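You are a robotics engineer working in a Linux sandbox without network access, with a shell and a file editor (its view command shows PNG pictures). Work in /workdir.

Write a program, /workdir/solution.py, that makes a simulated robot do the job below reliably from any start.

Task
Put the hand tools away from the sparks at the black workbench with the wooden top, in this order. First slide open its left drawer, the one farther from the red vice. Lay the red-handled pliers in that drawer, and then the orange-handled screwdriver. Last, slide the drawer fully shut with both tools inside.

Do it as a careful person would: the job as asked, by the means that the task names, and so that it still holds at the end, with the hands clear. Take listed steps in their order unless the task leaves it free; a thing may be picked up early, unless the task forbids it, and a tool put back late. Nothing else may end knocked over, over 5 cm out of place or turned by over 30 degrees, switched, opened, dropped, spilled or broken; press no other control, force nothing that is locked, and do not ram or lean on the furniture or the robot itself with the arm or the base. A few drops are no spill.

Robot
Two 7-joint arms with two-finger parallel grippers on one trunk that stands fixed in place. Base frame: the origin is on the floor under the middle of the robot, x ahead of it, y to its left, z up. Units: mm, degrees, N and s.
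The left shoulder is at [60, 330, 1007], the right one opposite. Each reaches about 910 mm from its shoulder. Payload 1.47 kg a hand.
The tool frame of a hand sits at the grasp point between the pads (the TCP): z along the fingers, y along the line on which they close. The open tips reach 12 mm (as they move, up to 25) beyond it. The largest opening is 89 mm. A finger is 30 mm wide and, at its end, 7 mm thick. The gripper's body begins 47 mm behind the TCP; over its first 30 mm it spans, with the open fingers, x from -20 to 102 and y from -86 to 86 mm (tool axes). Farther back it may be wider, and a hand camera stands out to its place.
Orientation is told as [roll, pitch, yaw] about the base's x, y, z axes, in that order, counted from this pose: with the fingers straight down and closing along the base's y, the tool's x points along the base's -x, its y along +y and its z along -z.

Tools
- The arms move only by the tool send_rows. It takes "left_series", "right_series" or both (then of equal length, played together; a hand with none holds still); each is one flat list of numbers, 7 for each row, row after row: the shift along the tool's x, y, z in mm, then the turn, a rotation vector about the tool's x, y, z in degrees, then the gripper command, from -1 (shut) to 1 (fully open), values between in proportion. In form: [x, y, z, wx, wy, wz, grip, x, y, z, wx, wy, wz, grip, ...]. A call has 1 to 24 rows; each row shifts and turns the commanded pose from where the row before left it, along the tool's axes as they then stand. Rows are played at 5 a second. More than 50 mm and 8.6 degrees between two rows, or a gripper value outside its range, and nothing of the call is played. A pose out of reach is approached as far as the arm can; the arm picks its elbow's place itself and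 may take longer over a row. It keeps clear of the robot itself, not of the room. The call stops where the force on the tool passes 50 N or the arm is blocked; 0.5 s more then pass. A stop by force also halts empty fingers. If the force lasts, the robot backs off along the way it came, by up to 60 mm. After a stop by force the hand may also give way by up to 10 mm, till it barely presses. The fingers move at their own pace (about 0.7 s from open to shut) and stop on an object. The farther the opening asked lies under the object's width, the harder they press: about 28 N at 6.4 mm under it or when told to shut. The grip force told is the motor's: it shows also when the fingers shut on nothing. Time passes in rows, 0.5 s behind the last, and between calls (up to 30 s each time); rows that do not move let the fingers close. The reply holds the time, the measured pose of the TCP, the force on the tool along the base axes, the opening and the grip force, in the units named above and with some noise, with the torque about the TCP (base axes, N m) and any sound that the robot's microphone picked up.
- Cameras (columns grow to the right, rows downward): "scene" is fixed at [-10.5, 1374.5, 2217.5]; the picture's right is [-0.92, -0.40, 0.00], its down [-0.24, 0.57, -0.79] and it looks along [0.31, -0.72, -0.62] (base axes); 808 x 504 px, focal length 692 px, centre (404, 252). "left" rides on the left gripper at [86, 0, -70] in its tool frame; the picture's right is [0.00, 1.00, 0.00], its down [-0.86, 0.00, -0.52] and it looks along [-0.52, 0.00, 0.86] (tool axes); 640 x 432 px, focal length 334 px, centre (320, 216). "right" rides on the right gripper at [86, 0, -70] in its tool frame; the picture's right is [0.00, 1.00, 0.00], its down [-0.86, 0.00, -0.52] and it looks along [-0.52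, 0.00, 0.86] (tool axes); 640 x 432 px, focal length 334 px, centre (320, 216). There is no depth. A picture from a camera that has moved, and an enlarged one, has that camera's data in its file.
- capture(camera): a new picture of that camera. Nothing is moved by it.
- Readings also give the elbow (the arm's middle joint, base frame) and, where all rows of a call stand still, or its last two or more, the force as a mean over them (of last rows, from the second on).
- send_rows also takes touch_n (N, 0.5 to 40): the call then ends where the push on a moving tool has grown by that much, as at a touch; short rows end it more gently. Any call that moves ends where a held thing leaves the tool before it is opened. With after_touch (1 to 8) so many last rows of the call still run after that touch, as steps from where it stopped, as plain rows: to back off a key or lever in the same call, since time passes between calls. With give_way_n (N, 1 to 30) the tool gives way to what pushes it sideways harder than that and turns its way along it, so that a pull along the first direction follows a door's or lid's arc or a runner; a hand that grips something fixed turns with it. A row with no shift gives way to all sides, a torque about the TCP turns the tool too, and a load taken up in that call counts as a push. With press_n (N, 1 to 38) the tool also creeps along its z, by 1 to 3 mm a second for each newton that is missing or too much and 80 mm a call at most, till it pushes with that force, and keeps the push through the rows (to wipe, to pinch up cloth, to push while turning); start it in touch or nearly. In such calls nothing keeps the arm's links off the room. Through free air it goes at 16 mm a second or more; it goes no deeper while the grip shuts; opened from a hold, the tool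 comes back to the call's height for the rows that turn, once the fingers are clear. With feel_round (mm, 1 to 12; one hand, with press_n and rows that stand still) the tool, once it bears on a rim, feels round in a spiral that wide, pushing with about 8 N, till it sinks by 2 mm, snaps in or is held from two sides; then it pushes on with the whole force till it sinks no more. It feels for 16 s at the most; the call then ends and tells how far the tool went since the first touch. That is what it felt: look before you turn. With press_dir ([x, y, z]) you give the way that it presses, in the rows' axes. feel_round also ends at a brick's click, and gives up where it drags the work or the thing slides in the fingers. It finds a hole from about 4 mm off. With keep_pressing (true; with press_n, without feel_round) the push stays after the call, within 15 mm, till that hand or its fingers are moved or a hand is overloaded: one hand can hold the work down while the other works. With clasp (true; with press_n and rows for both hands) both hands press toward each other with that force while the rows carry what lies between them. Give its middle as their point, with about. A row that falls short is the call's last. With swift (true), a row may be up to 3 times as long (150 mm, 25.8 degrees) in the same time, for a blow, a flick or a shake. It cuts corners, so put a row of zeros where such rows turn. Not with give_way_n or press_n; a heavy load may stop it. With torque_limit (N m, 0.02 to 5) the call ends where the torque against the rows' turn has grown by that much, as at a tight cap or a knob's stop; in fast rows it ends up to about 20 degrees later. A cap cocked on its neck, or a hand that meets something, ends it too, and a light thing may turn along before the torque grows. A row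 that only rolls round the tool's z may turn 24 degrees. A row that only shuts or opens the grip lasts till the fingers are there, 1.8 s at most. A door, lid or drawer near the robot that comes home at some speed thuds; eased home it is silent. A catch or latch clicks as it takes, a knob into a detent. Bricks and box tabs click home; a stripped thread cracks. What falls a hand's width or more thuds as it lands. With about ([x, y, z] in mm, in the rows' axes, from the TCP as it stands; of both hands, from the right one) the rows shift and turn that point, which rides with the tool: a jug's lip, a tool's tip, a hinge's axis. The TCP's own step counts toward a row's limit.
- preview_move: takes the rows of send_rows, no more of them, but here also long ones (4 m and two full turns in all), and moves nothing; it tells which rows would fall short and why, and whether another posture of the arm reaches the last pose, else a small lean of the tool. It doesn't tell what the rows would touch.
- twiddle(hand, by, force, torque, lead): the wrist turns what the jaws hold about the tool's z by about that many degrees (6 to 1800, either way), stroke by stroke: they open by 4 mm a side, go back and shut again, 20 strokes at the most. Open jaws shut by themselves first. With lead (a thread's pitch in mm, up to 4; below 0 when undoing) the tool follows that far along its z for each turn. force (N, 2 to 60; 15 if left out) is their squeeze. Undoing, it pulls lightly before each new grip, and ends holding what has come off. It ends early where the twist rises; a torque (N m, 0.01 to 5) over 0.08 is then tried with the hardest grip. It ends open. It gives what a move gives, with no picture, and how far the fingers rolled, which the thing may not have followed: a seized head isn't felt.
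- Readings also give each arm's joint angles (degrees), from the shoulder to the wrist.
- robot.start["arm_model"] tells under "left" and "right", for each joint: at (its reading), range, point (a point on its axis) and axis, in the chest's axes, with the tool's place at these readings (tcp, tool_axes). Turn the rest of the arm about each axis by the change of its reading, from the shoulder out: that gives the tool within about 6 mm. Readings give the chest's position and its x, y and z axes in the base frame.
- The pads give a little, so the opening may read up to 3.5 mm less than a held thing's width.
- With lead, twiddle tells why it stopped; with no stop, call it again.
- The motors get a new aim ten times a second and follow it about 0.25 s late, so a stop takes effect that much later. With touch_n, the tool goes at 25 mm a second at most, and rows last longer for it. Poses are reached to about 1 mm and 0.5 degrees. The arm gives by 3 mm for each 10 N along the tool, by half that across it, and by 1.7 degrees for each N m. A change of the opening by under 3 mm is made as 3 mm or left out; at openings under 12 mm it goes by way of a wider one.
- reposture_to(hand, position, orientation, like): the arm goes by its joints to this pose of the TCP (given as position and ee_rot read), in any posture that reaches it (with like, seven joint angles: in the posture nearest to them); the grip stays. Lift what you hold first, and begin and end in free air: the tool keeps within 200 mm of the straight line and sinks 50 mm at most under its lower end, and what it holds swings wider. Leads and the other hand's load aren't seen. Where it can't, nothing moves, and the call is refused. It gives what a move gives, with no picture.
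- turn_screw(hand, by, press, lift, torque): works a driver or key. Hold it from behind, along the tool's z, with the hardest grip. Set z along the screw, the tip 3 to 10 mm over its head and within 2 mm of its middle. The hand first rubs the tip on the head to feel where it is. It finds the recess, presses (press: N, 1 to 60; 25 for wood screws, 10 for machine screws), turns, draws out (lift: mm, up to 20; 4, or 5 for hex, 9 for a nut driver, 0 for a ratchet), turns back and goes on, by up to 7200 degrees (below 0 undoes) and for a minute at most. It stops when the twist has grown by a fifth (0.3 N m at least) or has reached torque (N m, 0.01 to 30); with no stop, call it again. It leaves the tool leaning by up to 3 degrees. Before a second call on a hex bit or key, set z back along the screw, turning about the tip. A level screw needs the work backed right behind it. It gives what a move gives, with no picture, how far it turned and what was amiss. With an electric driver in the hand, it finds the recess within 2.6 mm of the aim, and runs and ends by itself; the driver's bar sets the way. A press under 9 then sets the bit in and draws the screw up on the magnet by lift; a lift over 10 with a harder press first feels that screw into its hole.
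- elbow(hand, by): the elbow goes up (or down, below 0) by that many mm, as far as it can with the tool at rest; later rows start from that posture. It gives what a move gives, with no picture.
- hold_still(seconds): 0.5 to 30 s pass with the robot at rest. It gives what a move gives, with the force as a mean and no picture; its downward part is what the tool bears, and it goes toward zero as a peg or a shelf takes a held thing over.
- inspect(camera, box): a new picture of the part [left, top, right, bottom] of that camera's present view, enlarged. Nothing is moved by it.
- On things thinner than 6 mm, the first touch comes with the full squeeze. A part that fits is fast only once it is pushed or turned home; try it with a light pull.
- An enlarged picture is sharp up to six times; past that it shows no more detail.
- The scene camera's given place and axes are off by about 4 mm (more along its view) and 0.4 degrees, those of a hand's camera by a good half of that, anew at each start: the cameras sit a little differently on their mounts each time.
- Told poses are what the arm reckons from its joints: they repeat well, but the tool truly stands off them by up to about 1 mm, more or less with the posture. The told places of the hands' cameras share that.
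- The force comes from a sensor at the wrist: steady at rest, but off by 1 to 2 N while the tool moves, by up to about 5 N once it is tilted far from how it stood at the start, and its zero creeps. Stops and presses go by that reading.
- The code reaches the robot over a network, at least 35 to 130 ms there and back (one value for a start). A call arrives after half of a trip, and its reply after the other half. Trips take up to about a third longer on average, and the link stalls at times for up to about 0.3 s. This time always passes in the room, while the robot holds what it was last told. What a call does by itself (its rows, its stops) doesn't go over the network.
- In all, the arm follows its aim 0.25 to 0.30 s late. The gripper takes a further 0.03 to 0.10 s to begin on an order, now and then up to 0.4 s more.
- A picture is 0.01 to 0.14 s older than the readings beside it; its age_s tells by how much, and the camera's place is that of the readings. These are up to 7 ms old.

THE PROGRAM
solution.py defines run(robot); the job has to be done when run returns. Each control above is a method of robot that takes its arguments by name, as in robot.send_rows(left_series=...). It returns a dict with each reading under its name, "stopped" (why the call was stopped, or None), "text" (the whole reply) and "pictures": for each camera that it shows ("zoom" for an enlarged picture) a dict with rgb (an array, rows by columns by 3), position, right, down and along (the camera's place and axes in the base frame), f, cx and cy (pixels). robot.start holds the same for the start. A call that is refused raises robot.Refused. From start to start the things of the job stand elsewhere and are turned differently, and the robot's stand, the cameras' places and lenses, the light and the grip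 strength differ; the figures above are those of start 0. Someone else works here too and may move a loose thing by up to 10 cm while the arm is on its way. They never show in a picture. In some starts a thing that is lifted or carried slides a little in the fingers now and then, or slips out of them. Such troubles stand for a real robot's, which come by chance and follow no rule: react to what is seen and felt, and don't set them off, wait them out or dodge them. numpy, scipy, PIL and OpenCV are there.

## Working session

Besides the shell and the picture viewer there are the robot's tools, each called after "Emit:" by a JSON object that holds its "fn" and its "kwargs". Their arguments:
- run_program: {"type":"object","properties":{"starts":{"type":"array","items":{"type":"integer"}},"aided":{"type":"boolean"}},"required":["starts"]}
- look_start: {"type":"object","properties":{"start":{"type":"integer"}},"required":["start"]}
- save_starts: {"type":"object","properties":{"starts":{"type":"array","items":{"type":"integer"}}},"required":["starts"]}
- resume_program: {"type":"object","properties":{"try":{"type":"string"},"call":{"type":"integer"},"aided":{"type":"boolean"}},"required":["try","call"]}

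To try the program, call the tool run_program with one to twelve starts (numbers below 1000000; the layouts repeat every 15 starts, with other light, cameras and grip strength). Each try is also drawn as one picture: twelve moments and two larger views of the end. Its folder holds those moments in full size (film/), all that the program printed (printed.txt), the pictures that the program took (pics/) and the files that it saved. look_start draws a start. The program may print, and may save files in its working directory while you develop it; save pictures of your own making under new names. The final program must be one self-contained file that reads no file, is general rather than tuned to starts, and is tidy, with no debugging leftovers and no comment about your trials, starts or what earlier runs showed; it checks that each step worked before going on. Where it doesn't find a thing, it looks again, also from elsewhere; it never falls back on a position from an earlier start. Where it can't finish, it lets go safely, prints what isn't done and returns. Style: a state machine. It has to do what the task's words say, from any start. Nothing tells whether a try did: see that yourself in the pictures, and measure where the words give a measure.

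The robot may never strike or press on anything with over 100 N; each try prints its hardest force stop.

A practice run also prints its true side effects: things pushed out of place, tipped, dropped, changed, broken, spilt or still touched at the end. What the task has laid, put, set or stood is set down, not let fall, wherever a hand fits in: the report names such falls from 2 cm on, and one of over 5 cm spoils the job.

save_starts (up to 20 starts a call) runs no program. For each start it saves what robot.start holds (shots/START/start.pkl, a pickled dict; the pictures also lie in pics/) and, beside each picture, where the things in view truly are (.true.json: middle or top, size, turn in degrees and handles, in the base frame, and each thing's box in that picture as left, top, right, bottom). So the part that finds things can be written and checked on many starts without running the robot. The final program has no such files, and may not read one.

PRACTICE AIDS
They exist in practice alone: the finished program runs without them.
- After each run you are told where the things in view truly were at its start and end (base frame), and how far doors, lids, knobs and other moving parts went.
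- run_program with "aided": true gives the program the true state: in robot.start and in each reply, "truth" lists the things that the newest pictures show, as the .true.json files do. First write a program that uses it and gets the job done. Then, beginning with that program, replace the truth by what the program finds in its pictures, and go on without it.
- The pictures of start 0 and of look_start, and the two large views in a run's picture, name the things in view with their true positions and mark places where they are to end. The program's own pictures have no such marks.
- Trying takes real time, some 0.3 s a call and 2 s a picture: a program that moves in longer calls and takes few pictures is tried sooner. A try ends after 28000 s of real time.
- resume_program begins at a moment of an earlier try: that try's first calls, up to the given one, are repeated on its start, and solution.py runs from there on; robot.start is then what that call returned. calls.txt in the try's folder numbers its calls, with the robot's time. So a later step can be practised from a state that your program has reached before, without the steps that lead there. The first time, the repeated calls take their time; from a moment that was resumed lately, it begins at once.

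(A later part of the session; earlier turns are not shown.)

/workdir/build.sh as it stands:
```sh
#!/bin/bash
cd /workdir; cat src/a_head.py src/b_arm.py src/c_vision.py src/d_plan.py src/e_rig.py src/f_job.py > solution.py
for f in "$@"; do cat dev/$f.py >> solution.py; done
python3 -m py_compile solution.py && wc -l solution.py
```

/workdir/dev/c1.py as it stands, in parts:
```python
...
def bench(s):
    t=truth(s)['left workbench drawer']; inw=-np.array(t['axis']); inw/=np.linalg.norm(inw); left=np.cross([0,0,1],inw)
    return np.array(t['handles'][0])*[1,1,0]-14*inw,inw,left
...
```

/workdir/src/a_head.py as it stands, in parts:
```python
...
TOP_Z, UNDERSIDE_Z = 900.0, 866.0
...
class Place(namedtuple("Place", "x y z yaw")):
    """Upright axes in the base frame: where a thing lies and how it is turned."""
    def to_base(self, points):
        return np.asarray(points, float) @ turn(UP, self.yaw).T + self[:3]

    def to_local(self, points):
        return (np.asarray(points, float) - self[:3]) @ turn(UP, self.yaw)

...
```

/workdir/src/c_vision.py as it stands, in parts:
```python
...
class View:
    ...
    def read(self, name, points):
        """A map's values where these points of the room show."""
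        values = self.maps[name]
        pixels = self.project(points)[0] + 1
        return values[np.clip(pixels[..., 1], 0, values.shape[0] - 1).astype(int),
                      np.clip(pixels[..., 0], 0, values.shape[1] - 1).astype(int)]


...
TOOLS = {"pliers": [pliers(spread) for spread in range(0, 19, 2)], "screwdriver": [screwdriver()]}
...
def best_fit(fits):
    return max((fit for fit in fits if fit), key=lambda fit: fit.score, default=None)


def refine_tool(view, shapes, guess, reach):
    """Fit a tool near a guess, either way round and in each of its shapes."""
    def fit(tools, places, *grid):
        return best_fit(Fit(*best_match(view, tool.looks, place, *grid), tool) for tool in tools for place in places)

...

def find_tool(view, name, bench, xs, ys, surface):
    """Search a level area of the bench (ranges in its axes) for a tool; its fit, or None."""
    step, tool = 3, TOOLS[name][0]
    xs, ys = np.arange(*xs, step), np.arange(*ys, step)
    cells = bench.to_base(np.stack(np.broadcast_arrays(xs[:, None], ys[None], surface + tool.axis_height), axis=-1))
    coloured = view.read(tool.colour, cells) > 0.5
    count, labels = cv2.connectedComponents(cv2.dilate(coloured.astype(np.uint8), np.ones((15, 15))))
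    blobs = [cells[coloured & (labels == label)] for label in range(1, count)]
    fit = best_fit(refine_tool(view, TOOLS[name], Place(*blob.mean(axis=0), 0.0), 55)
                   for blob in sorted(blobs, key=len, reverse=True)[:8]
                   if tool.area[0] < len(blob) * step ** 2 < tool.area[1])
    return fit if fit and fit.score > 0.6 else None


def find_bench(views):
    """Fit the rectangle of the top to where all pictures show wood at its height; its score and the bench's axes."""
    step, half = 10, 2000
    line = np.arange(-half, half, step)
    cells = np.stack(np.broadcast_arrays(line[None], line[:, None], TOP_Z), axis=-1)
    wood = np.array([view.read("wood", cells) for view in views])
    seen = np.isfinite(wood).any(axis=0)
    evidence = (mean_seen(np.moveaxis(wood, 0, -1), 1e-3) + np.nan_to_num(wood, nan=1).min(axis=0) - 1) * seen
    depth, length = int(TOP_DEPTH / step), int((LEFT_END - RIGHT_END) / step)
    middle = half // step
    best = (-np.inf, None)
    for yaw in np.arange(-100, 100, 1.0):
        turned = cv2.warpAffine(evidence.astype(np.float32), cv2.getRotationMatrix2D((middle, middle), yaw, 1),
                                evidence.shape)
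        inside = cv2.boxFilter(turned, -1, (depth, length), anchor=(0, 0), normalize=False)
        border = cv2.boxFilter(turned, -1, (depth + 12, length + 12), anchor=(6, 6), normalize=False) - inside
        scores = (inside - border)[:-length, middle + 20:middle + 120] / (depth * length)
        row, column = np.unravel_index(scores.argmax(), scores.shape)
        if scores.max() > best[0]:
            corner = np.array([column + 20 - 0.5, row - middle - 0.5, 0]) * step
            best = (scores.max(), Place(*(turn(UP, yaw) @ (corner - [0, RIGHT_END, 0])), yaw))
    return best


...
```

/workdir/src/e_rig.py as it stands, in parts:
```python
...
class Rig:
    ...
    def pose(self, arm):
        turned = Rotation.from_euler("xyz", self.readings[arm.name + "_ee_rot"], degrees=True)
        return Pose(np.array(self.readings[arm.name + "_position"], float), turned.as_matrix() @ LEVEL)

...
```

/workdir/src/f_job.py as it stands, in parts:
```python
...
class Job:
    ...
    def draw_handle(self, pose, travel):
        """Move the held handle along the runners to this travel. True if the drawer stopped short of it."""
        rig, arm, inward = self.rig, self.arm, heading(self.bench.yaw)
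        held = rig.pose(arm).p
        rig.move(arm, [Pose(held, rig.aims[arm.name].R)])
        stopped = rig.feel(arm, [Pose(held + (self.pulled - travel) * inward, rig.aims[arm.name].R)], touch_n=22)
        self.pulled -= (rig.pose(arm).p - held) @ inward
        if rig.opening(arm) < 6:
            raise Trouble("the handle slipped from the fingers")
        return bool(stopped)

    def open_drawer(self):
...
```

View /workdir/runs/006_start0/film.png

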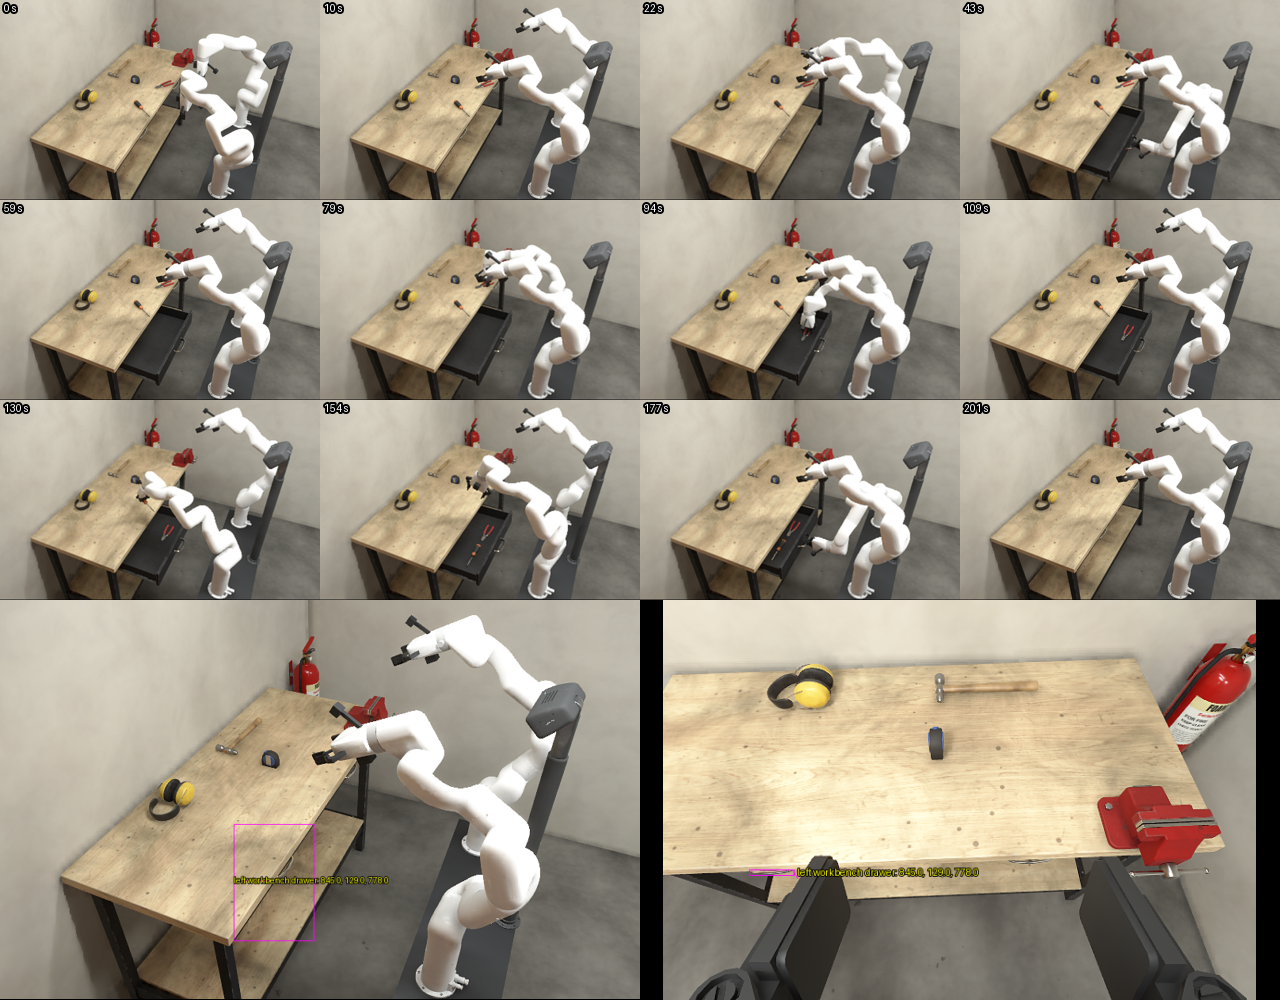

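```bash
cd /workdir && python3 - <<'E'
s=open('src/c_vision.py').read()
a=s.index('def find_tool');b=s.index('def find_bench')
s=s[:a]+'''def find_tool(view, name, bench, xs, ys, surface):
    """Search a level area of the bench (ranges in its axes) for a tool; its fit, or None."""
    def in_area(fit):
        x, y, _ = bench.to_local(fit.place.to_base([tool.coloured_at, 0, 0]))
        return xs[0] < x < xs[1] and ys[0] < y < ys[1]

    step, tool = 3, TOOLS[name][0]
    if surface < TOP_Z:
        x, _, z = bench.to_local(view.position)
        xs = xs[0], min(xs[1], *(-x * (edge - surface) / (z - edge) for edge in (TOP_Z, UNDERSIDE_Z)))
    if xs[1] - xs[0] < 20:
        return None
    grid = np.broadcast_arrays(np.arange(*xs, step)[:, None], np.arange(*ys, step), surface + tool.axis_height)
    cells = bench.to_base(np.stack(grid, axis=-1))
    coloured = view.read(tool.colour, cells) > 0.5
    count, labels = cv2.connectedComponents(cv2.dilate(coloured.astype(np.uint8), np.ones((15, 15))))
    blobs = [cells[coloured & (labels == label)] for label in range(1, count)]
    fits = [refine_tool(view, TOOLS[name], Place(*blob.mean(axis=0), 0.0), 55)
            for blob in sorted(blobs, key=len, reverse=True)[:8]
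            if tool.area[0] < len(blob) * step ** 2 < tool.area[1]]
    return best_fit(fit for fit in fits if fit.score > 0.65 and in_area(fit))


'''+s[b:]
open('src/c_vision.py','w').write(s)
s=open('src/f_job.py').read()
s=s.replace("        return bool(stopped)\n","        return bool(stopped) or (rig.aims[arm.name].p - rig.pose(arm).p) @ inward * np.sign(start - travel) > 5\n")
s=s.replace("        held = rig.pose(arm).p\n","        held, start = rig.pose(arm).p, self.pulled\n")
open('src/f_job.py','w').write(s)
E
./build.sh trace
```

```text
1240 solution.py
```

Emit:
{"fn": "run_program", "kwargs": {"starts": [1,3,4,5,6,7,8,9,10,11,12,13]}}

```text
start 1: the program ran to its end; ended at 229 s after 121 calls; force stops 0; side effects: none; picture: runs/007_start1/film.png
truly, at the start (base frame, mm): left workbench drawer middle [845.0, 179.0, 778.0], slid to 0.0 (shut 0.0, open 415.0); pliers middle [676.0, -339.0, 908.0], turned 79.0 degrees; cross screwdriver middle [719.0, 30.0, 915.0], turned -16.0 degrees
truly, at the end (base frame, mm): left workbench drawer middle [845.0, 179.0, 778.0], slid to -0.0 (shut 0.0, open 415.0)
truly, parts that move: left workbench drawer slides from 0 (shut) to 415 (open) mm: 0 at the start, 0 to 298.3 on the way, -0 at the end; right workbench drawer slides from 0 (shut) to 415 (open) mm: 0 at the start, 0 to 0 on the way, 0 at the end; vice jaw slides from 0 (shut) to 80 (open) mm: 0 at the start, 0 to 0 on the way, 0 at the end; vice screw bar turns from 0 (shut) to 200 (open) degrees: 0 at the start, 0 to 0 on the way, 0 at the end
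] w=51.1 q=[ 35  32  23  71  -8  64 -14]  
== check_drawer t=173.0 pulled=298.2 arm=right
   post r p=[ 415.3  177.2 1072.8] q=[ 66  15  -1  90 -36  64  78] dq=1.6
   rows r n=1  p=[ 415.3  177.1 1072.8] err=[ 0.1 -0.2 -0.1] F=[-0.6 -0.3  0.1] w=88.9 q=[ 66  15  -1  90 -36  64  78]  
   find_handle [-277.2    2.   799.5]
   find_tool pliers z747 1.15 [533.4  51.3 754.   89. ] g=-4.0
   find_tool screwdriver z747 1.17 [516.2 259.1 762.5  70. ] g=2.0
== shut_drawer t=177.0 pulled=298.2 arm=right
   post r p=[ 445.8 -326.4 1457. ] q=[  1 -35   0  95   0  60   0] dq=0.3
   post l p=[321.8 148.  980. ] q=[ 66 -23   4 149 -52  82  16] dq=2.7
   rows l n=1  p=[321.4 148.2 979.9] err=[ 0.1  0.8 -0.1] F=[ 0.1 -0.7  0.5] w=35.6 q=[ 66 -23   4 150 -52  82  16]  
   rows l n=9  p=[312.3 148.9 806.8] err=[-0.3 -0.1  0.6] F=[ 0.6 -0.7  0.2] w=35.6 q=[ 69  28  12 146 -70  90  82]  
   rows l n=10 {'touch_n': 6} p=[354.8 173.8 800.3] err=[-0.6 -0.2  0.1] F=[ 0.5 -1.   0.5] w=35.6 q=[ 65  28   7 148 -79  87  82]  
   rows l n=1  p=[354.8 173.9 799.8] err=[-0.6 -0.1 -0.4] F=[ 0.  -1.   0.6] w=11.2 q=[ 65  28   7 148 -79  87  82]  
   rows l n=1  p=[354.8 173.9 799.8] err=[0. 0. 0.] F=[1.3 0.8 0.5] w=11.2 q=[ 65  28   7 148 -79  87  82]  
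   rows l n=24 {'touch_n': 22} p=[470.2 173.9 799.7] err=[-3.1 -0.  -0.1] F=[-3.1 -0.4 -0.2] w=11.2 q=[ 57  32  -4 139 -95  80  76]  
   rows l n=24 {'touch_n': 22} p=[587.7 173.9 799.5] err=[-4.2 -0.1 -0.3] F=[-3.7 -1.  -0.2] w=11.2 q=[  49   39  -10  123 -104   72   69]  
   rows l n=14 {'touch_n': 22} p=[653.4 173.8 799.5] err=[-7.6 -0.2 -0.3] F=[-10.1  -0.4   0.2] w=11.2 q=[  44   45  -11  112 -107   67   65]  ['heard: click']
   rows l n=1  p=[653.4 173.8 799.6] err=[-7.6 -0.2 -0.2] F=[-0.1 -0.8  0.3] w=36.0 q=[  44   45  -11  112 -107   67   65]  
   rows l n=5  p=[614.9 149.9 807. ] err=[-3.2  0.9  1.2] F=[ 0.  -1.1 -0.3] w=36.0 q=[  48   42   -9  116 -103   71   66]  
   rows l n=10  p=[546.6 147.8 981.7] err=[-3.3  0.3  1.7] F=[ 0.3 -0.6  0. ] w=36.0 q=[ 43   2  -5 126 -69  60   5]  
== check_shut t=217.7 pulled=0.0 arm=left
   post l p=[ 494.4  176.8 1030.8] q=[  24  -17   -1  130  -10   49 -152] dq=0.8
   rows l n=1  p=[ 494.5  176.7 1030.9] err=[-0.2 -0.5 -0.2] F=[-0.4 -0.7 -0.3] w=88.9 q=[  24  -17   -1  130  -10   49 -152]  
   find_front_edge [642.6 177.    0.    0.1]
   find_handle [ 17.   -2.  799.5]
   post l p=[ 443.7  304.9 1457.8] q=[  3 -35   0  95   0  60   0] dq=0.3
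Both tools are in the left drawer, and it is shut.

start 3: the program ran to its end; ended at 202 s after 108 calls; force stops 0; side effects: none; picture: runs/007_start3/film.png
truly, at the start (base frame, mm): left workbench drawer middle [689.0, -436.0, 778.0], slid to 0.0 (shut 0.0, open 415.0); pliers middle [671.0, -671.0, 908.0], turned -123.0 degrees; cross screwdriver middle [713.0, -196.0, 915.0], turned -113.0 degrees
truly, at the end (base frame, mm): left workbench drawer middle [689.0, -436.0, 778.0], slid to -0.0 (shut 0.0, open 415.0); pliers middle [576.0, -512.0, 755.0], turned -132.0 degrees; cross screwdriver middle [762.0, -329.0, 762.0], turned -136.0 degrees
truly, parts that move: left workbench drawer slides from 0 (shut) to 415 (open) mm: 0 at the start, 0 to 286.8 on the way, -0 at the end
p=[ 457.4 -200.2 1089.4] q=[  11   -5    0  102   12   92 -125] dq=0.3
   rows r n=1  p=[ 457.3 -200.3 1089.3] err=[ 0.1 -0.1  0. ] F=[-0.1 -0.4  0.2] w=88.4 q=[  11   -5    0  102   12   91 -125]  
   find_handle [-266.3   -2.8  799.5]
   find_tool pliers z747 1.15 [ 380.9 -318.6  754.  -133. ] g=-4.0
   find_tool screwdriver z747 1.16 [ 598.9  -91.7  762.5 -136. ] g=2.0
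== shut_drawer t=161.8 pulled=286.9 arm=right
   post r p=[325.8 -70.3 980.3] q=[  67   -6    3  130  -44   85 -139] dq=2.9
   rows r n=1  p=[325.8 -70.4 980. ] err=[0.1 0.1 0. ] F=[-1.  -0.1 -0.4] w=35.6 q=[  67   -6    3  130  -44   85 -139]  
   rows r n=9  p=[319.2 -63.8 806.3] err=[ 0.1  0.1 -0.5] F=[-0.9 -0.6 -0.1] w=35.6 q=[  76   39    4  120  -56   96 -107]  
   rows r n=10 {'touch_n': 6} p=[354.3 -99.  800. ] err=[ 0.1 -0.2  0.1] F=[-1.1 -0.5 -0.3] w=35.6 q=[  72   37    1  125  -61   91 -105]  
   rows r n=1  p=[354.4 -99.  799.3] err=[ 0.2 -0.2 -0.6] F=[-0.9 -0.6 -0.2] w=11.2 q=[  72   37    1  125  -61   91 -105]  
   rows r n=1  p=[354.4 -99.  799.3] err=[0. 0. 0.] F=[-1.5 -0.9 -0.3] w=11.2 q=[  72   37    1  125  -61   91 -105]  
   rows r n=24 {'touch_n': 22} p=[ 438.6 -182.8  799.5] err=[-0.8  0.9  0.2] F=[-4.9  1.1 -0.5] w=11.2 q=[  63   34   -7  133  -76   81 -103]  
   rows r n=24 {'touch_n': 22} p=[ 524.4 -268.9  799.4] err=[ 0.  -0.5  0.1] F=[-5.6  0.4 -0.1] w=11.2 q=[  54   35  -17  134  -92   72 -102]  
   rows r n=11 {'touch_n': 22} p=[ 557.2 -301.4  799.5] err=[-6.1  5.8  0.2] F=[-2.3 -0.3 -0.1] w=11.2 q=[  50   36  -20  132  -98   68 -102] stopped in row 11 (right hand): the force on the tool changed by as much as was asked; the ['heard: click']
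   rows r n=1  p=[ 558.1 -302.   799.5] err=[ 0.9 -0.6  0. ] F=[-1.4 -0.6 -0.8] w=35.6 q=[  49   36  -20  131  -98   68 -102]  
   rows r n=5  p=[ 522.  -266.8  806.2] err=[-0.  -0.3 -0.3] F=[-0.9 -0.5 -0.7] w=35.6 q=[  54   33  -17  134  -92   72 -103]  
   rows r n=10  p=[ 480.4 -222.3  979.8] err=[ 1.3  1.  -0.2] F=[-0.6  0.2 -0.2] w=35.6 q=[  52  -13  -16  139  -62   64 -154]  
== check_shut t=194.8 pulled=0.0 arm=right
   post r p=[ 443.8 -187.  1030.7] q=[ 31 -18  -1 128 -21  66 -97] dq=0.2
   rows r n=1  p=[ 444.  -187.1 1030.5] err=[ 0.2 -0.2  0. ] F=[-0.3  0.2 -0.2] w=88.7 q=[ 32 -18  -1 128 -21  66 -97]  
   find_front_edge [ 552.2 -296.1    0.   -44.8]
   find_handle [ 17.8  -5.7 799.5]
   post r p=[ 265.4 -655.  1457.5] q=[-59 -35   0  95   1  60  -1] dq=1.0
Both tools are in the left drawer, and it is shut.

start 4: the program ran to its end; ended at 48 s after 28 calls; force stops 0; side effects: none; picture: runs/007_start4/film.png
truly, at the start (base frame, mm): left workbench drawer middle [645.0, 129.0, 778.0], slid to 0.0 (shut 0.0, open 415.0); pliers middle [547.0, -133.0, 908.0], turned 172.0 degrees; cross screwdriver middle [755.0, 69.0, 915.0], turned 149.0 degrees; tape measure middle [700.0, -181.0, 933.0], turned 0.0 degrees
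truly, at the end (base frame, mm): left workbench drawer middle [353.0, 129.0, 778.0], slid to 292.7 (shut 0.0, open 415.0); pliers middle [547.0, -133.0, 908.0], turned 172.0 degrees; left workbench drawer inside top [453.0, 129.0, 747.0], turned -90.0 degrees; cross screwdriver middle [755.0, 69.0, 915.0], turned 149.0 degrees
truly, parts that move: left workbench drawer slides from 0 (shut) to 415 (open) mm: 0 at the start, 0 to 292.7 on the way, 292.7 at the end
dy; short by 4.0 mm and 0.0 degrees)"]
   rows l n=1  p=[171.7 129.8 800.4] err=[9.3 0.7 2.2] F=[2.5 0.  5.6] w=34.5 q=[ 168   40  -46  152  -29   66 -115]  
   rows l n=5  p=[170.8 130.1 801.1] err=[56.2 14.1 -3.8] F=[0.7 0.  1. ] w=35.2 q=[ 168   39  -46  152  -29   66 -115] stopped in row 2 (left hand): the arm was blocked (hand on the robot's body); the commande ["left hand out of reach, approached as far as the arm can: row 2 (row 2: the arm would meet the robot's body; short by 10.0 mm and 0.0 degrees)"]
open_drawer: stopped in row 2 (left hand): the arm was blocked (hand on the robot's body); the commanded pose is now the measured one
== recover t=48.3 pulled=292.4 arm=left
== check_drawer t=48.3 pulled=292.4 arm=left
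check_drawer: the drawer's handle is not where it was left
== recover t=48.3 pulled=292.4 arm=left
== check_drawer t=48.3 pulled=292.4 arm=left
check_drawer: the drawer's handle is not where it was left
== recover t=48.3 pulled=292.4 arm=left
== check_drawer t=48.3 pulled=292.4 arm=left
check_drawer: the drawer's handle is not where it was left
== recover t=48.3 pulled=292.4 arm=left
== check_drawer t=48.3 pulled=292.4 arm=left
check_drawer: the drawer's handle is not where it was left
== recover t=48.3 pulled=292.4 arm=left
== check_drawer t=48.3 pulled=292.4 arm=left
check_drawer: the drawer's handle is not where it was left
== recover t=48.3 pulled=292.4 arm=left
== check_drawer t=48.3 pulled=292.4 arm=left
check_drawer: the drawer's handle is not where it was left
== recover t=48.3 pulled=292.4 arm=left
== check_drawer t=48.3 pulled=292.4 arm=left
check_drawer: the drawer's handle is not where it was left
== recover t=48.3 pulled=292.4 arm=left
== check_drawer t=48.3 pulled=292.4 arm=left
check_drawer: the drawer's handle is not where it was left
== recover t=48.3 pulled=292.4 arm=left
== check_drawer t=48.3 pulled=292.4 arm=left
check_drawer: the drawer's handle is not where it was left
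== recover t=48.3 pulled=292.4 arm=left
== check_drawer t=48.3 pulled=292.4 arm=left
check_drawer: the drawer's handle is not where it was left
== recover t=48.3 pulled=292.4 arm=left
== check_drawer t=48.3 pulled=292.4 arm=left
check_drawer: the drawer's handle is not where it was left
== recover t=48.3 pulled=292.4 arm=left
== check_drawer t=48.3 pulled=292.4 arm=left
check_drawer: the drawer's handle is not where it was left
Not done: opening the drawer, laying the pliers in the drawer, laying the screwdriver in the drawer, shutting the drawer.

start 5: the program ran to its end; ended at 208 s after 107 calls; force stops 0; side effects: none; picture: runs/007_start5/film.png
truly, at the start (base frame, mm): left workbench drawer middle [845.0, 129.0, 778.0], slid to 0.0 (shut 0.0, open 415.0); pliers middle [702.0, -102.0, 908.0], turned 123.0 degrees; cross screwdriver middle [813.0, 319.0, 915.0], turned -129.0 degrees
truly, at the end (base frame, mm): left workbench drawer middle [845.0, 129.0, 778.0], slid to -0.0 (shut 0.0, open 415.0); pliers middle [834.0, 14.0, 755.0], turned 90.0 degrees; cross screwdriver middle [829.0, 253.0, 762.0], turned -90.0 degrees
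truly, parts that move: left workbench drawer slides from 0 (shut) to 415 (open) mm: 0 at the start, 0 to 299.7 on the way, -0 at the end; right workbench drawer slides from 0 (shut) to 415 (open) mm: 0 at the start, 0 to 0 on the way, 0 at the end
 -0.5  0.2] w=51.7 q=[ 25   4  -6 106 -30  82 116]  
== check_drawer t=153.0 pulled=299.8 arm=left
   post l p=[ 411.7  131.6 1073. ] q=[ 35 -36   3 143 -27  47  52] dq=1.7
   rows l n=1  p=[ 412.1  131.5 1073.5] err=[ 0.  -0.2  0.3] F=[ 0.3 -0.7 -0.2] w=88.9 q=[ 36 -36   2 143 -27  47  52]  
   find_handle [-280.8   -4.   799.5]
   find_tool pliers z747 1.15 [528.2  11.9 754.   88. ] g=-4.0
   find_tool screwdriver z747 1.13 [529.4 304.2 762.5 -90. ] g=2.0
== shut_drawer t=157.4 pulled=299.8 arm=left
   post l p=[ 441.4  284.3 1457. ] q=[  7 -35   0  96   0  60   0] dq=0.5
   post r p=[315.7 131.4 979.7] q=[ 68   5  10 120 -61  60  23] dq=11.8
   rows r n=1  p=[314.4 131.7 979.6] err=[-0.5 -0.4 -0.4] F=[-0.7  0.  -0.1] w=35.6 q=[ 68   5  10 120 -61  60  23]  
   rows r n=9  p=[305.2 132.4 807. ] err=[-0.3  0.3  0.2] F=[-0.7  0.   0. ] w=35.6 q=[ 82  41   8 117 -91  86  67]  
   rows r n=11 {'touch_n': 6} p=[354.6 132.4 800.2] err=[-0.4  0.4  0.3] F=[-1.1  0.1 -0.3] w=35.6 q=[ 78  42   5 116 -96  82  67]  
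   rows r n=1  p=[354.7 132.3 799.9] err=[-0.3  0.3  0. ] F=[-1.  -0.3 -0.3] w=11.2 q=[ 78  42   5 116 -96  82  68]  
   rows r n=1  p=[354.7 132.3 799.9] err=[0. 0. 0.] F=[-1.3 -0.3 -0.2] w=11.2 q=[ 78  42   5 116 -96  82  68]  
   rows r n=24 {'touch_n': 22} p=[470.6 132.2 799.9] err=[-3.2  0.3  0. ] F=[-5.3 -1.8  0.8] w=11.2 q=[  69   45   -1  109 -106   72   66]  
   rows r n=24 {'touch_n': 22} p=[589.1 132.  799.8] err=[-3.9  0.5 -0.1] F=[-5.3 -1.3 -0.3] w=11.2 q=[  60   53   -5   94 -113   62   62]  
   rows r n=14 {'touch_n': 22} p=[654.5 132.  799.9] err=[-8.   0.7  0. ] F=[-13.4  -4.4   2. ] w=11.2 q=[  54   59   -7   82 -115   56   58]  ['heard: click']
   rows r n=1  p=[654.5 132.  800. ] err=[-8.   0.7  0.1] F=[-1.2  0.  -0.1] w=35.6 q=[  54   59   -7   82 -115   56   58]  
   rows r n=5  p=[611.9 131.4 807.4] err=[-1.1 -0.   0.5] F=[-0.5 -0.3  0.2] w=35.6 q=[  58   54   -6   91 -114   60   60]  
   rows r n=10  p=[542.9 131.7 980.1] err=[-1.8  0.4  0.1] F=[-0.5  0.  -0.5] w=35.6 q=[ 46  22   7 100 -66  44   7]  
== check_shut t=198.3 pulled=0.0 arm=right
   post r p=[427.4 131.5 964.2] q=[ 68  16   2 118 -89  62 130] dq=2.1
   rows r n=1  p=[427.3 131.7 964.2] err=[-0.1  0.1 -0.1] F=[-0.6 -0.1  0. ] w=88.9 q=[ 68  16   2 118 -89  62 130]  
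   find_front_edge [644.9 131.    0.    0.2]
   find_handle [ 17.   -4.  799.5]
   post r p=[ 443.5 -348.7 1458.1] q=[ -2 -35   0  95   0  60   0] dq=0.4
Both tools are in the left drawer, and it is shut.

start 6: the program ran to its end; ended at 213 s after 119 calls; force stops 0; side effects: none; picture: runs/007_start6/film.png
truly, at the start (base frame, mm): left workbench drawer middle [760.0, -506.0, 778.0], slid to 0.0 (shut 0.0, open 415.0); pliers middle [622.0, -653.0, 908.0], turned 164.0 degrees; cross screwdriver middle [726.0, -430.0, 915.0], turned -129.0 degrees
truly, at the end (base frame, mm): left workbench drawer middle [760.0, -506.0, 778.0], slid to -0.0 (shut 0.0, open 415.0); pliers middle [652.0, -580.0, 755.0], turned -132.0 degrees; cross screwdriver middle [835.0, -408.0, 762.0], turned -135.0 degrees
truly, parts that move: left workbench drawer slides from 0 (shut) to 415 (open) mm: 0 at the start, 0 to 300.9 on the way, -0 at the end
.6  0.5 -0.6] F=[-0.1  0.2  0.7] w=51.2 q=[ 10  21   6  82   2  70 -30]  
== check_drawer t=164.1 pulled=300.7 arm=right
   post r p=[ 521.3 -266.4 1089.2] q=[  -4    6    6   88   11   96 -132] dq=6.3
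   rows r n=1  p=[ 521.3 -266.2 1089.2] err=[ 0.3  0.4 -0.4] F=[0.1 0.  0.3] w=88.8 q=[  -4    6    6   88   11   96 -132]  
   find_handle [-284.2   -1.4  799.5]
   find_tool pliers z747 1.15 [ 443.3 -372.5  754.  -131. ] g=-4.0
   find_tool screwdriver z747 1.16 [ 659.9 -156.3  762.5 -136. ] g=2.0
== shut_drawer t=168.2 pulled=300.7 arm=right
   post r p=[ 385.6 -130.3  980.6] q=[ 54 -12   4 137 -49  76  35] dq=2.4
   rows r n=1  p=[ 385.5 -130.1  980.6] err=[-0.3  0.5  0.6] F=[ 0.6  0.8 -0.1] w=35.6 q=[ 54 -12   4 136 -49  76  35]  
   rows r n=9  p=[ 379.3 -123.7  806.9] err=[0.1 0.2 0.1] F=[ 1.   1.3 -0.8] w=35.6 q=[ 62  35   7 128 -67  92  76]  
   rows r n=10 {'touch_n': 6} p=[ 413.7 -159.1  800.1] err=[-0.4 -0.   0.2] F=[ 1.   1.6 -0.6] w=35.6 q=[ 58  34   4 131 -73  88  76]  
   rows r n=1  p=[ 413.7 -159.3  799.1] err=[-0.4 -0.2 -0.8] F=[ 0.9  1.4 -0.8] w=11.2 q=[ 58  35   4 131 -73  88  77]  
   rows r n=1  p=[ 413.7 -159.3  799.1] err=[0. 0. 0.] F=[ 0.7  1.4 -0.8] w=11.2 q=[ 58  35   4 131 -73  88  77]  
   rows r n=24 {'touch_n': 22} p=[ 495.8 -241.5  799.2] err=[-2.1  2.6  0.1] F=[-2.9  3.  -0.3] w=11.2 q=[ 49  33  -5 134 -88  79  78]  
   rows r n=24 {'touch_n': 22} p=[ 579.5 -325.1  799.2] err=[-2.5  3.8  0.1] F=[-2.8  3.9 -0.8] w=11.2 q=[  40   36  -15  129 -103   70   78]  
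   rows r n=14 {'touch_n': 22} p=[ 626.3 -372.   798.9] err=[-4.8  6.4 -0.2] F=[-8.6  7.6  0.7] w=11.2 q=[  34   40  -19  123 -110   64   77]  ['heard: click']
   rows r n=1  p=[ 626.3 -372.   799. ] err=[-4.8  6.4 -0.1] F=[ 1.   1.5 -0.8] w=35.6 q=[  34   40  -19  123 -110   64   78]  
   rows r n=5  p=[ 595.1 -341.9  806.9] err=[-1.2  1.3  0.8] F=[ 1.1  1.2 -0.7] w=35.6 q=[  37   36  -16  128 -106   68   77]  
   rows r n=10  p=[ 546.3 -292.9  980. ] err=[-2.1  1.5  0. ] F=[ 0.6  0.7 -0.7] w=35.6 q=[ 35  -8 -15 135 -68  51  20]  
== check_shut t=203.6 pulled=0.0 arm=right
   post r p=[ 464.4 -210.6  963.4] q=[ 44  -4   3 142 -75  76 137] dq=5.8
   rows r n=1  p=[ 464.6 -210.7  963.4] err=[-0.1 -0.3  0. ] F=[ 0.8  1.2 -0.6] w=88.4 q=[ 44  -4   3 142 -75  76 137]  
   find_front_edge [ 621.  -367.5    0.   -45.1]
   find_handle [ 17.8  -2.8 799.5]
   post r p=[ 274.4 -648.8 1458.1] q=[-55 -35  -1  95  -1  60   1] dq=1.3
Both tools are in the left drawer, and it is shut.

start 7: the program ran to its end; ended at 56 s after 31 calls; force stops 0; side effects: none; picture: runs/007_start7/film.png
truly, at the start (base frame, mm): left workbench drawer middle [645.0, 129.0, 778.0], slid to 0.0 (shut 0.0, open 415.0); pliers middle [873.0, -133.0, 908.0], turned -135.0 degrees; cross screwdriver middle [628.0, 21.0, 915.0], turned 166.0 degrees
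truly, at the end (base frame, mm): left workbench drawer middle [365.0, 129.0, 778.0], slid to 280.8 (shut 0.0, open 415.0); pliers middle [873.0, -133.0, 908.0], turned -135.0 degrees; left workbench drawer inside top [465.0, 129.0, 747.0], turned -90.0 degrees; cross screwdriver middle [628.0, 21.0, 915.0], turned 166.0 degrees
truly, parts that move: left workbench drawer slides from 0 (shut) to 415 (open) mm: 0 at the start, 0 to 280.8 on the way, 280.8 at the end
 q=[ 87  30  24 147 -58  95 -90]  ["left hand out of reach, approached as far as the arm can: row 8 (row 8: the arm would meet the robot's body; short by 5.0 mm and 0.0 degrees)"]
   rows l n=1  p=[178.8 125.6 800.7] err=[1.  0.3 1.2] F=[2.4 1.1 3.8] w=34.7 q=[ 87  30  24 148 -58  94 -90]  
   rows l n=5  p=[172.2 125.9 801.1] err=[42.2 13.5 -5.1] F=[ 0.9 -0.7  1.8] w=35.7 q=[ 88  30  24 147 -56  95 -90]  ["left hand out of reach, approached as far as the arm can: row 1 (row 1: the arm would meet the robot's body; short by 4.0 mm and 0.0 degrees)", 'the left forearm leant on something, up to 10 N']
open_drawer: the hand fell short of its aim
== recover t=56.0 pulled=280.3 arm=left
== check_drawer t=56.0 pulled=280.3 arm=left
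check_drawer: the drawer's handle is not where it was left
== recover t=56.0 pulled=280.3 arm=left
== check_drawer t=56.0 pulled=280.3 arm=left
check_drawer: the drawer's handle is not where it was left
== recover t=56.0 pulled=280.3 arm=left
== check_drawer t=56.0 pulled=280.3 arm=left
check_drawer: the drawer's handle is not where it was left
== recover t=56.0 pulled=280.3 arm=left
== check_drawer t=56.0 pulled=280.3 arm=left
check_drawer: the drawer's handle is not where it was left
== recover t=56.0 pulled=280.3 arm=left
== check_drawer t=56.0 pulled=280.3 arm=left
check_drawer: the drawer's handle is not where it was left
== recover t=56.0 pulled=280.3 arm=left
== check_drawer t=56.0 pulled=280.3 arm=left
check_drawer: the drawer's handle is not where it was left
== recover t=56.0 pulled=280.3 arm=left
== check_drawer t=56.0 pulled=280.3 arm=left
check_drawer: the drawer's handle is not where it was left
== recover t=56.0 pulled=280.3 arm=left
== check_drawer t=56.0 pulled=280.3 arm=left
check_drawer: the drawer's handle is not where it was left
== recover t=56.0 pulled=280.3 arm=left
== check_drawer t=56.0 pulled=280.3 arm=left
check_drawer: the drawer's handle is not where it was left
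== recover t=56.0 pulled=280.3 arm=left
== check_drawer t=56.0 pulled=280.3 arm=left
check_drawer: the drawer's handle is not where it was left
== recover t=56.0 pulled=280.3 arm=left
== check_drawer t=56.0 pulled=280.3 arm=left
check_drawer: the drawer's handle is not where it was left
== recover t=56.0 pulled=280.3 arm=left
== check_drawer t=56.0 pulled=280.3 arm=left
check_drawer: the drawer's handle is not where it was left
Not done: opening the drawer, laying the pliers in the drawer, laying the screwdriver in the drawer, shutting the drawer.

start 8: the program ran to its end; ended at 205 s after 104 calls; force stops 0; side effects: none; picture: runs/007_start8/film.png
truly, at the start (base frame, mm): left workbench drawer middle [689.0, -436.0, 778.0], slid to 0.0 (shut 0.0, open 415.0); pliers middle [514.0, -584.0, 908.0], turned 134.0 degrees; cross screwdriver middle [527.0, -439.0, 915.0], turned -63.0 degrees
truly, at the end (base frame, mm): left workbench drawer middle [689.0, -436.0, 778.0], slid to -0.0 (shut 0.0, open 415.0); pliers middle [583.0, -521.0, 755.0], turned 45.0 degrees; cross screwdriver middle [758.0, -342.0, 762.0], turned -135.0 degrees
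truly, parts that move: left workbench drawer slides from 0 (shut) to 415 (open) mm: 0 at the start, 0 to 287 on the way, -0 at the end; right workbench drawer slides from 0 (shut) to 415 (open) mm: 0 at the start, 0 to 0 on the way, 0 at the end
 w=50.5 q=[ 13  21  14  80  -5  79 162]  
== check_drawer t=154.6 pulled=287.5 arm=right
   post r p=[ 389.5 -138.1 1072.4] q=[ 52 -21  -1 126 -36  81 104] dq=1.8
   rows r n=1  p=[ 389.6 -137.9 1072.5] err=[ 0.3 -0.   0.2] F=[ 0.3  0.5 -0.5] w=88.7 q=[ 52 -20  -1 126 -36  81 104]  
   find_handle [-273.9    1.4  799.5]
   find_tool pliers z747 1.15 [ 375.4 -311.4  754.    43. ] g=-4.0
   find_tool screwdriver z747 1.13 [ 593.1  -98.4  762.5 -135. ] g=2.0
== shut_drawer t=158.8 pulled=287.5 arm=right
   post r p=[324.1 -73.5 980. ] q=[ 63  -6   8 130 -43  85  41] dq=7.2
   rows r n=1  p=[324.5 -73.6 979.9] err=[ 0.2  0.  -0.1] F=[ 0.5  0.3 -0.9] w=35.6 q=[ 63  -7   8 131 -43  85  41]  
   rows r n=9  p=[317.7 -66.8 806.6] err=[-0.   0.2 -0.2] F=[ 0.5  0.5 -0.8] w=35.6 q=[ 76  39   4 120 -56  96  74]  
   rows r n=10 {'touch_n': 6} p=[ 353.2 -101.9  799.8] err=[ 0.6  0.2 -0.1] F=[ 1.   0.7 -0.4] w=35.6 q=[ 72  37   1 125 -61  91  75]  
   rows r n=1  p=[ 353.2 -102.   798.8] err=[ 0.6  0.1 -1.1] F=[ 1.1  1.5 -4.9] w=11.2 q=[ 72  37   1 125 -61  91  75]  
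   rows r n=1  p=[ 353.2 -102.   798.8] err=[0. 0. 0.] F=[ 0.   1.1 -1.6] w=11.2 q=[ 72  37   1 125 -61  91  75]  
   rows r n=24 {'touch_n': 22} p=[ 435.6 -184.4  798.8] err=[-1.   1.4  0. ] F=[-2.   3.5 -3.9] w=11.2 q=[ 63  34  -7 134 -75  82  77]  
   rows r n=24 {'touch_n': 22} p=[ 519.9 -268.3  798.8] err=[-0.1  1.3  0. ] F=[-1.6  3.7 -2. ] w=11.2 q=[ 53  34 -16 134 -92  72  78]  
   rows r n=12 {'touch_n': 22} p=[ 556.  -304.6  799. ] err=[-5.7  6.8  0.2] F=[-15.7  11.1  -0.5] w=11.2 q=[ 48  36 -19 132 -99  68  78]  ['heard: click']
   rows r n=1  p=[ 556.2 -304.6  797.9] err=[-5.5  6.8 -0.9] F=[ 0.9  0.7 -0.3] w=35.6 q=[ 48  36 -19 132 -98  69  78]  
   rows r n=5  p=[ 527.7 -277.4  806.9] err=[ 1.  -1.   1.1] F=[ 0.7  0.6 -0.5] w=35.6 q=[ 52  33 -16 134 -93  72  77]  
   rows r n=10  p=[ 478.2 -227.9  981.2] err=[ 1.  -0.7  1.2] F=[ 0.6  0.7 -0.4] w=35.6 q=[ 50 -14 -15 140 -63  64  26]  
== check_shut t=194.0 pulled=0.0 arm=right
   post r p=[ 394.8 -143.3  963.2] q=[ 58  -1   6 138 -63  88 140] dq=1.0
   rows r n=1  p=[ 394.8 -143.2  963.1] err=[-0.4  0.5  0.2] F=[ 1.1  0.5 -0.8] w=88.7 q=[ 58   0   6 138 -63  88 140]  
   find_front_edge [ 544.7 -295.     0.   -45.1]
   find_handle [ 17.1   5.  799.5]
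   post r p=[ 262.6 -656.2 1458.3] q=[-59 -35   0  95   1  60   0] dq=0.9
   post l p=[ 331.7   58.2 1458.1] q=[ 43 -35   1  95   1  60  -1] dq=1.6
Both tools are in the left drawer, and it is shut.

start 9: the program ran to its end; ended at 192 s after 100 calls; force stops 0; side effects: none; picture: runs/007_start9/film.png
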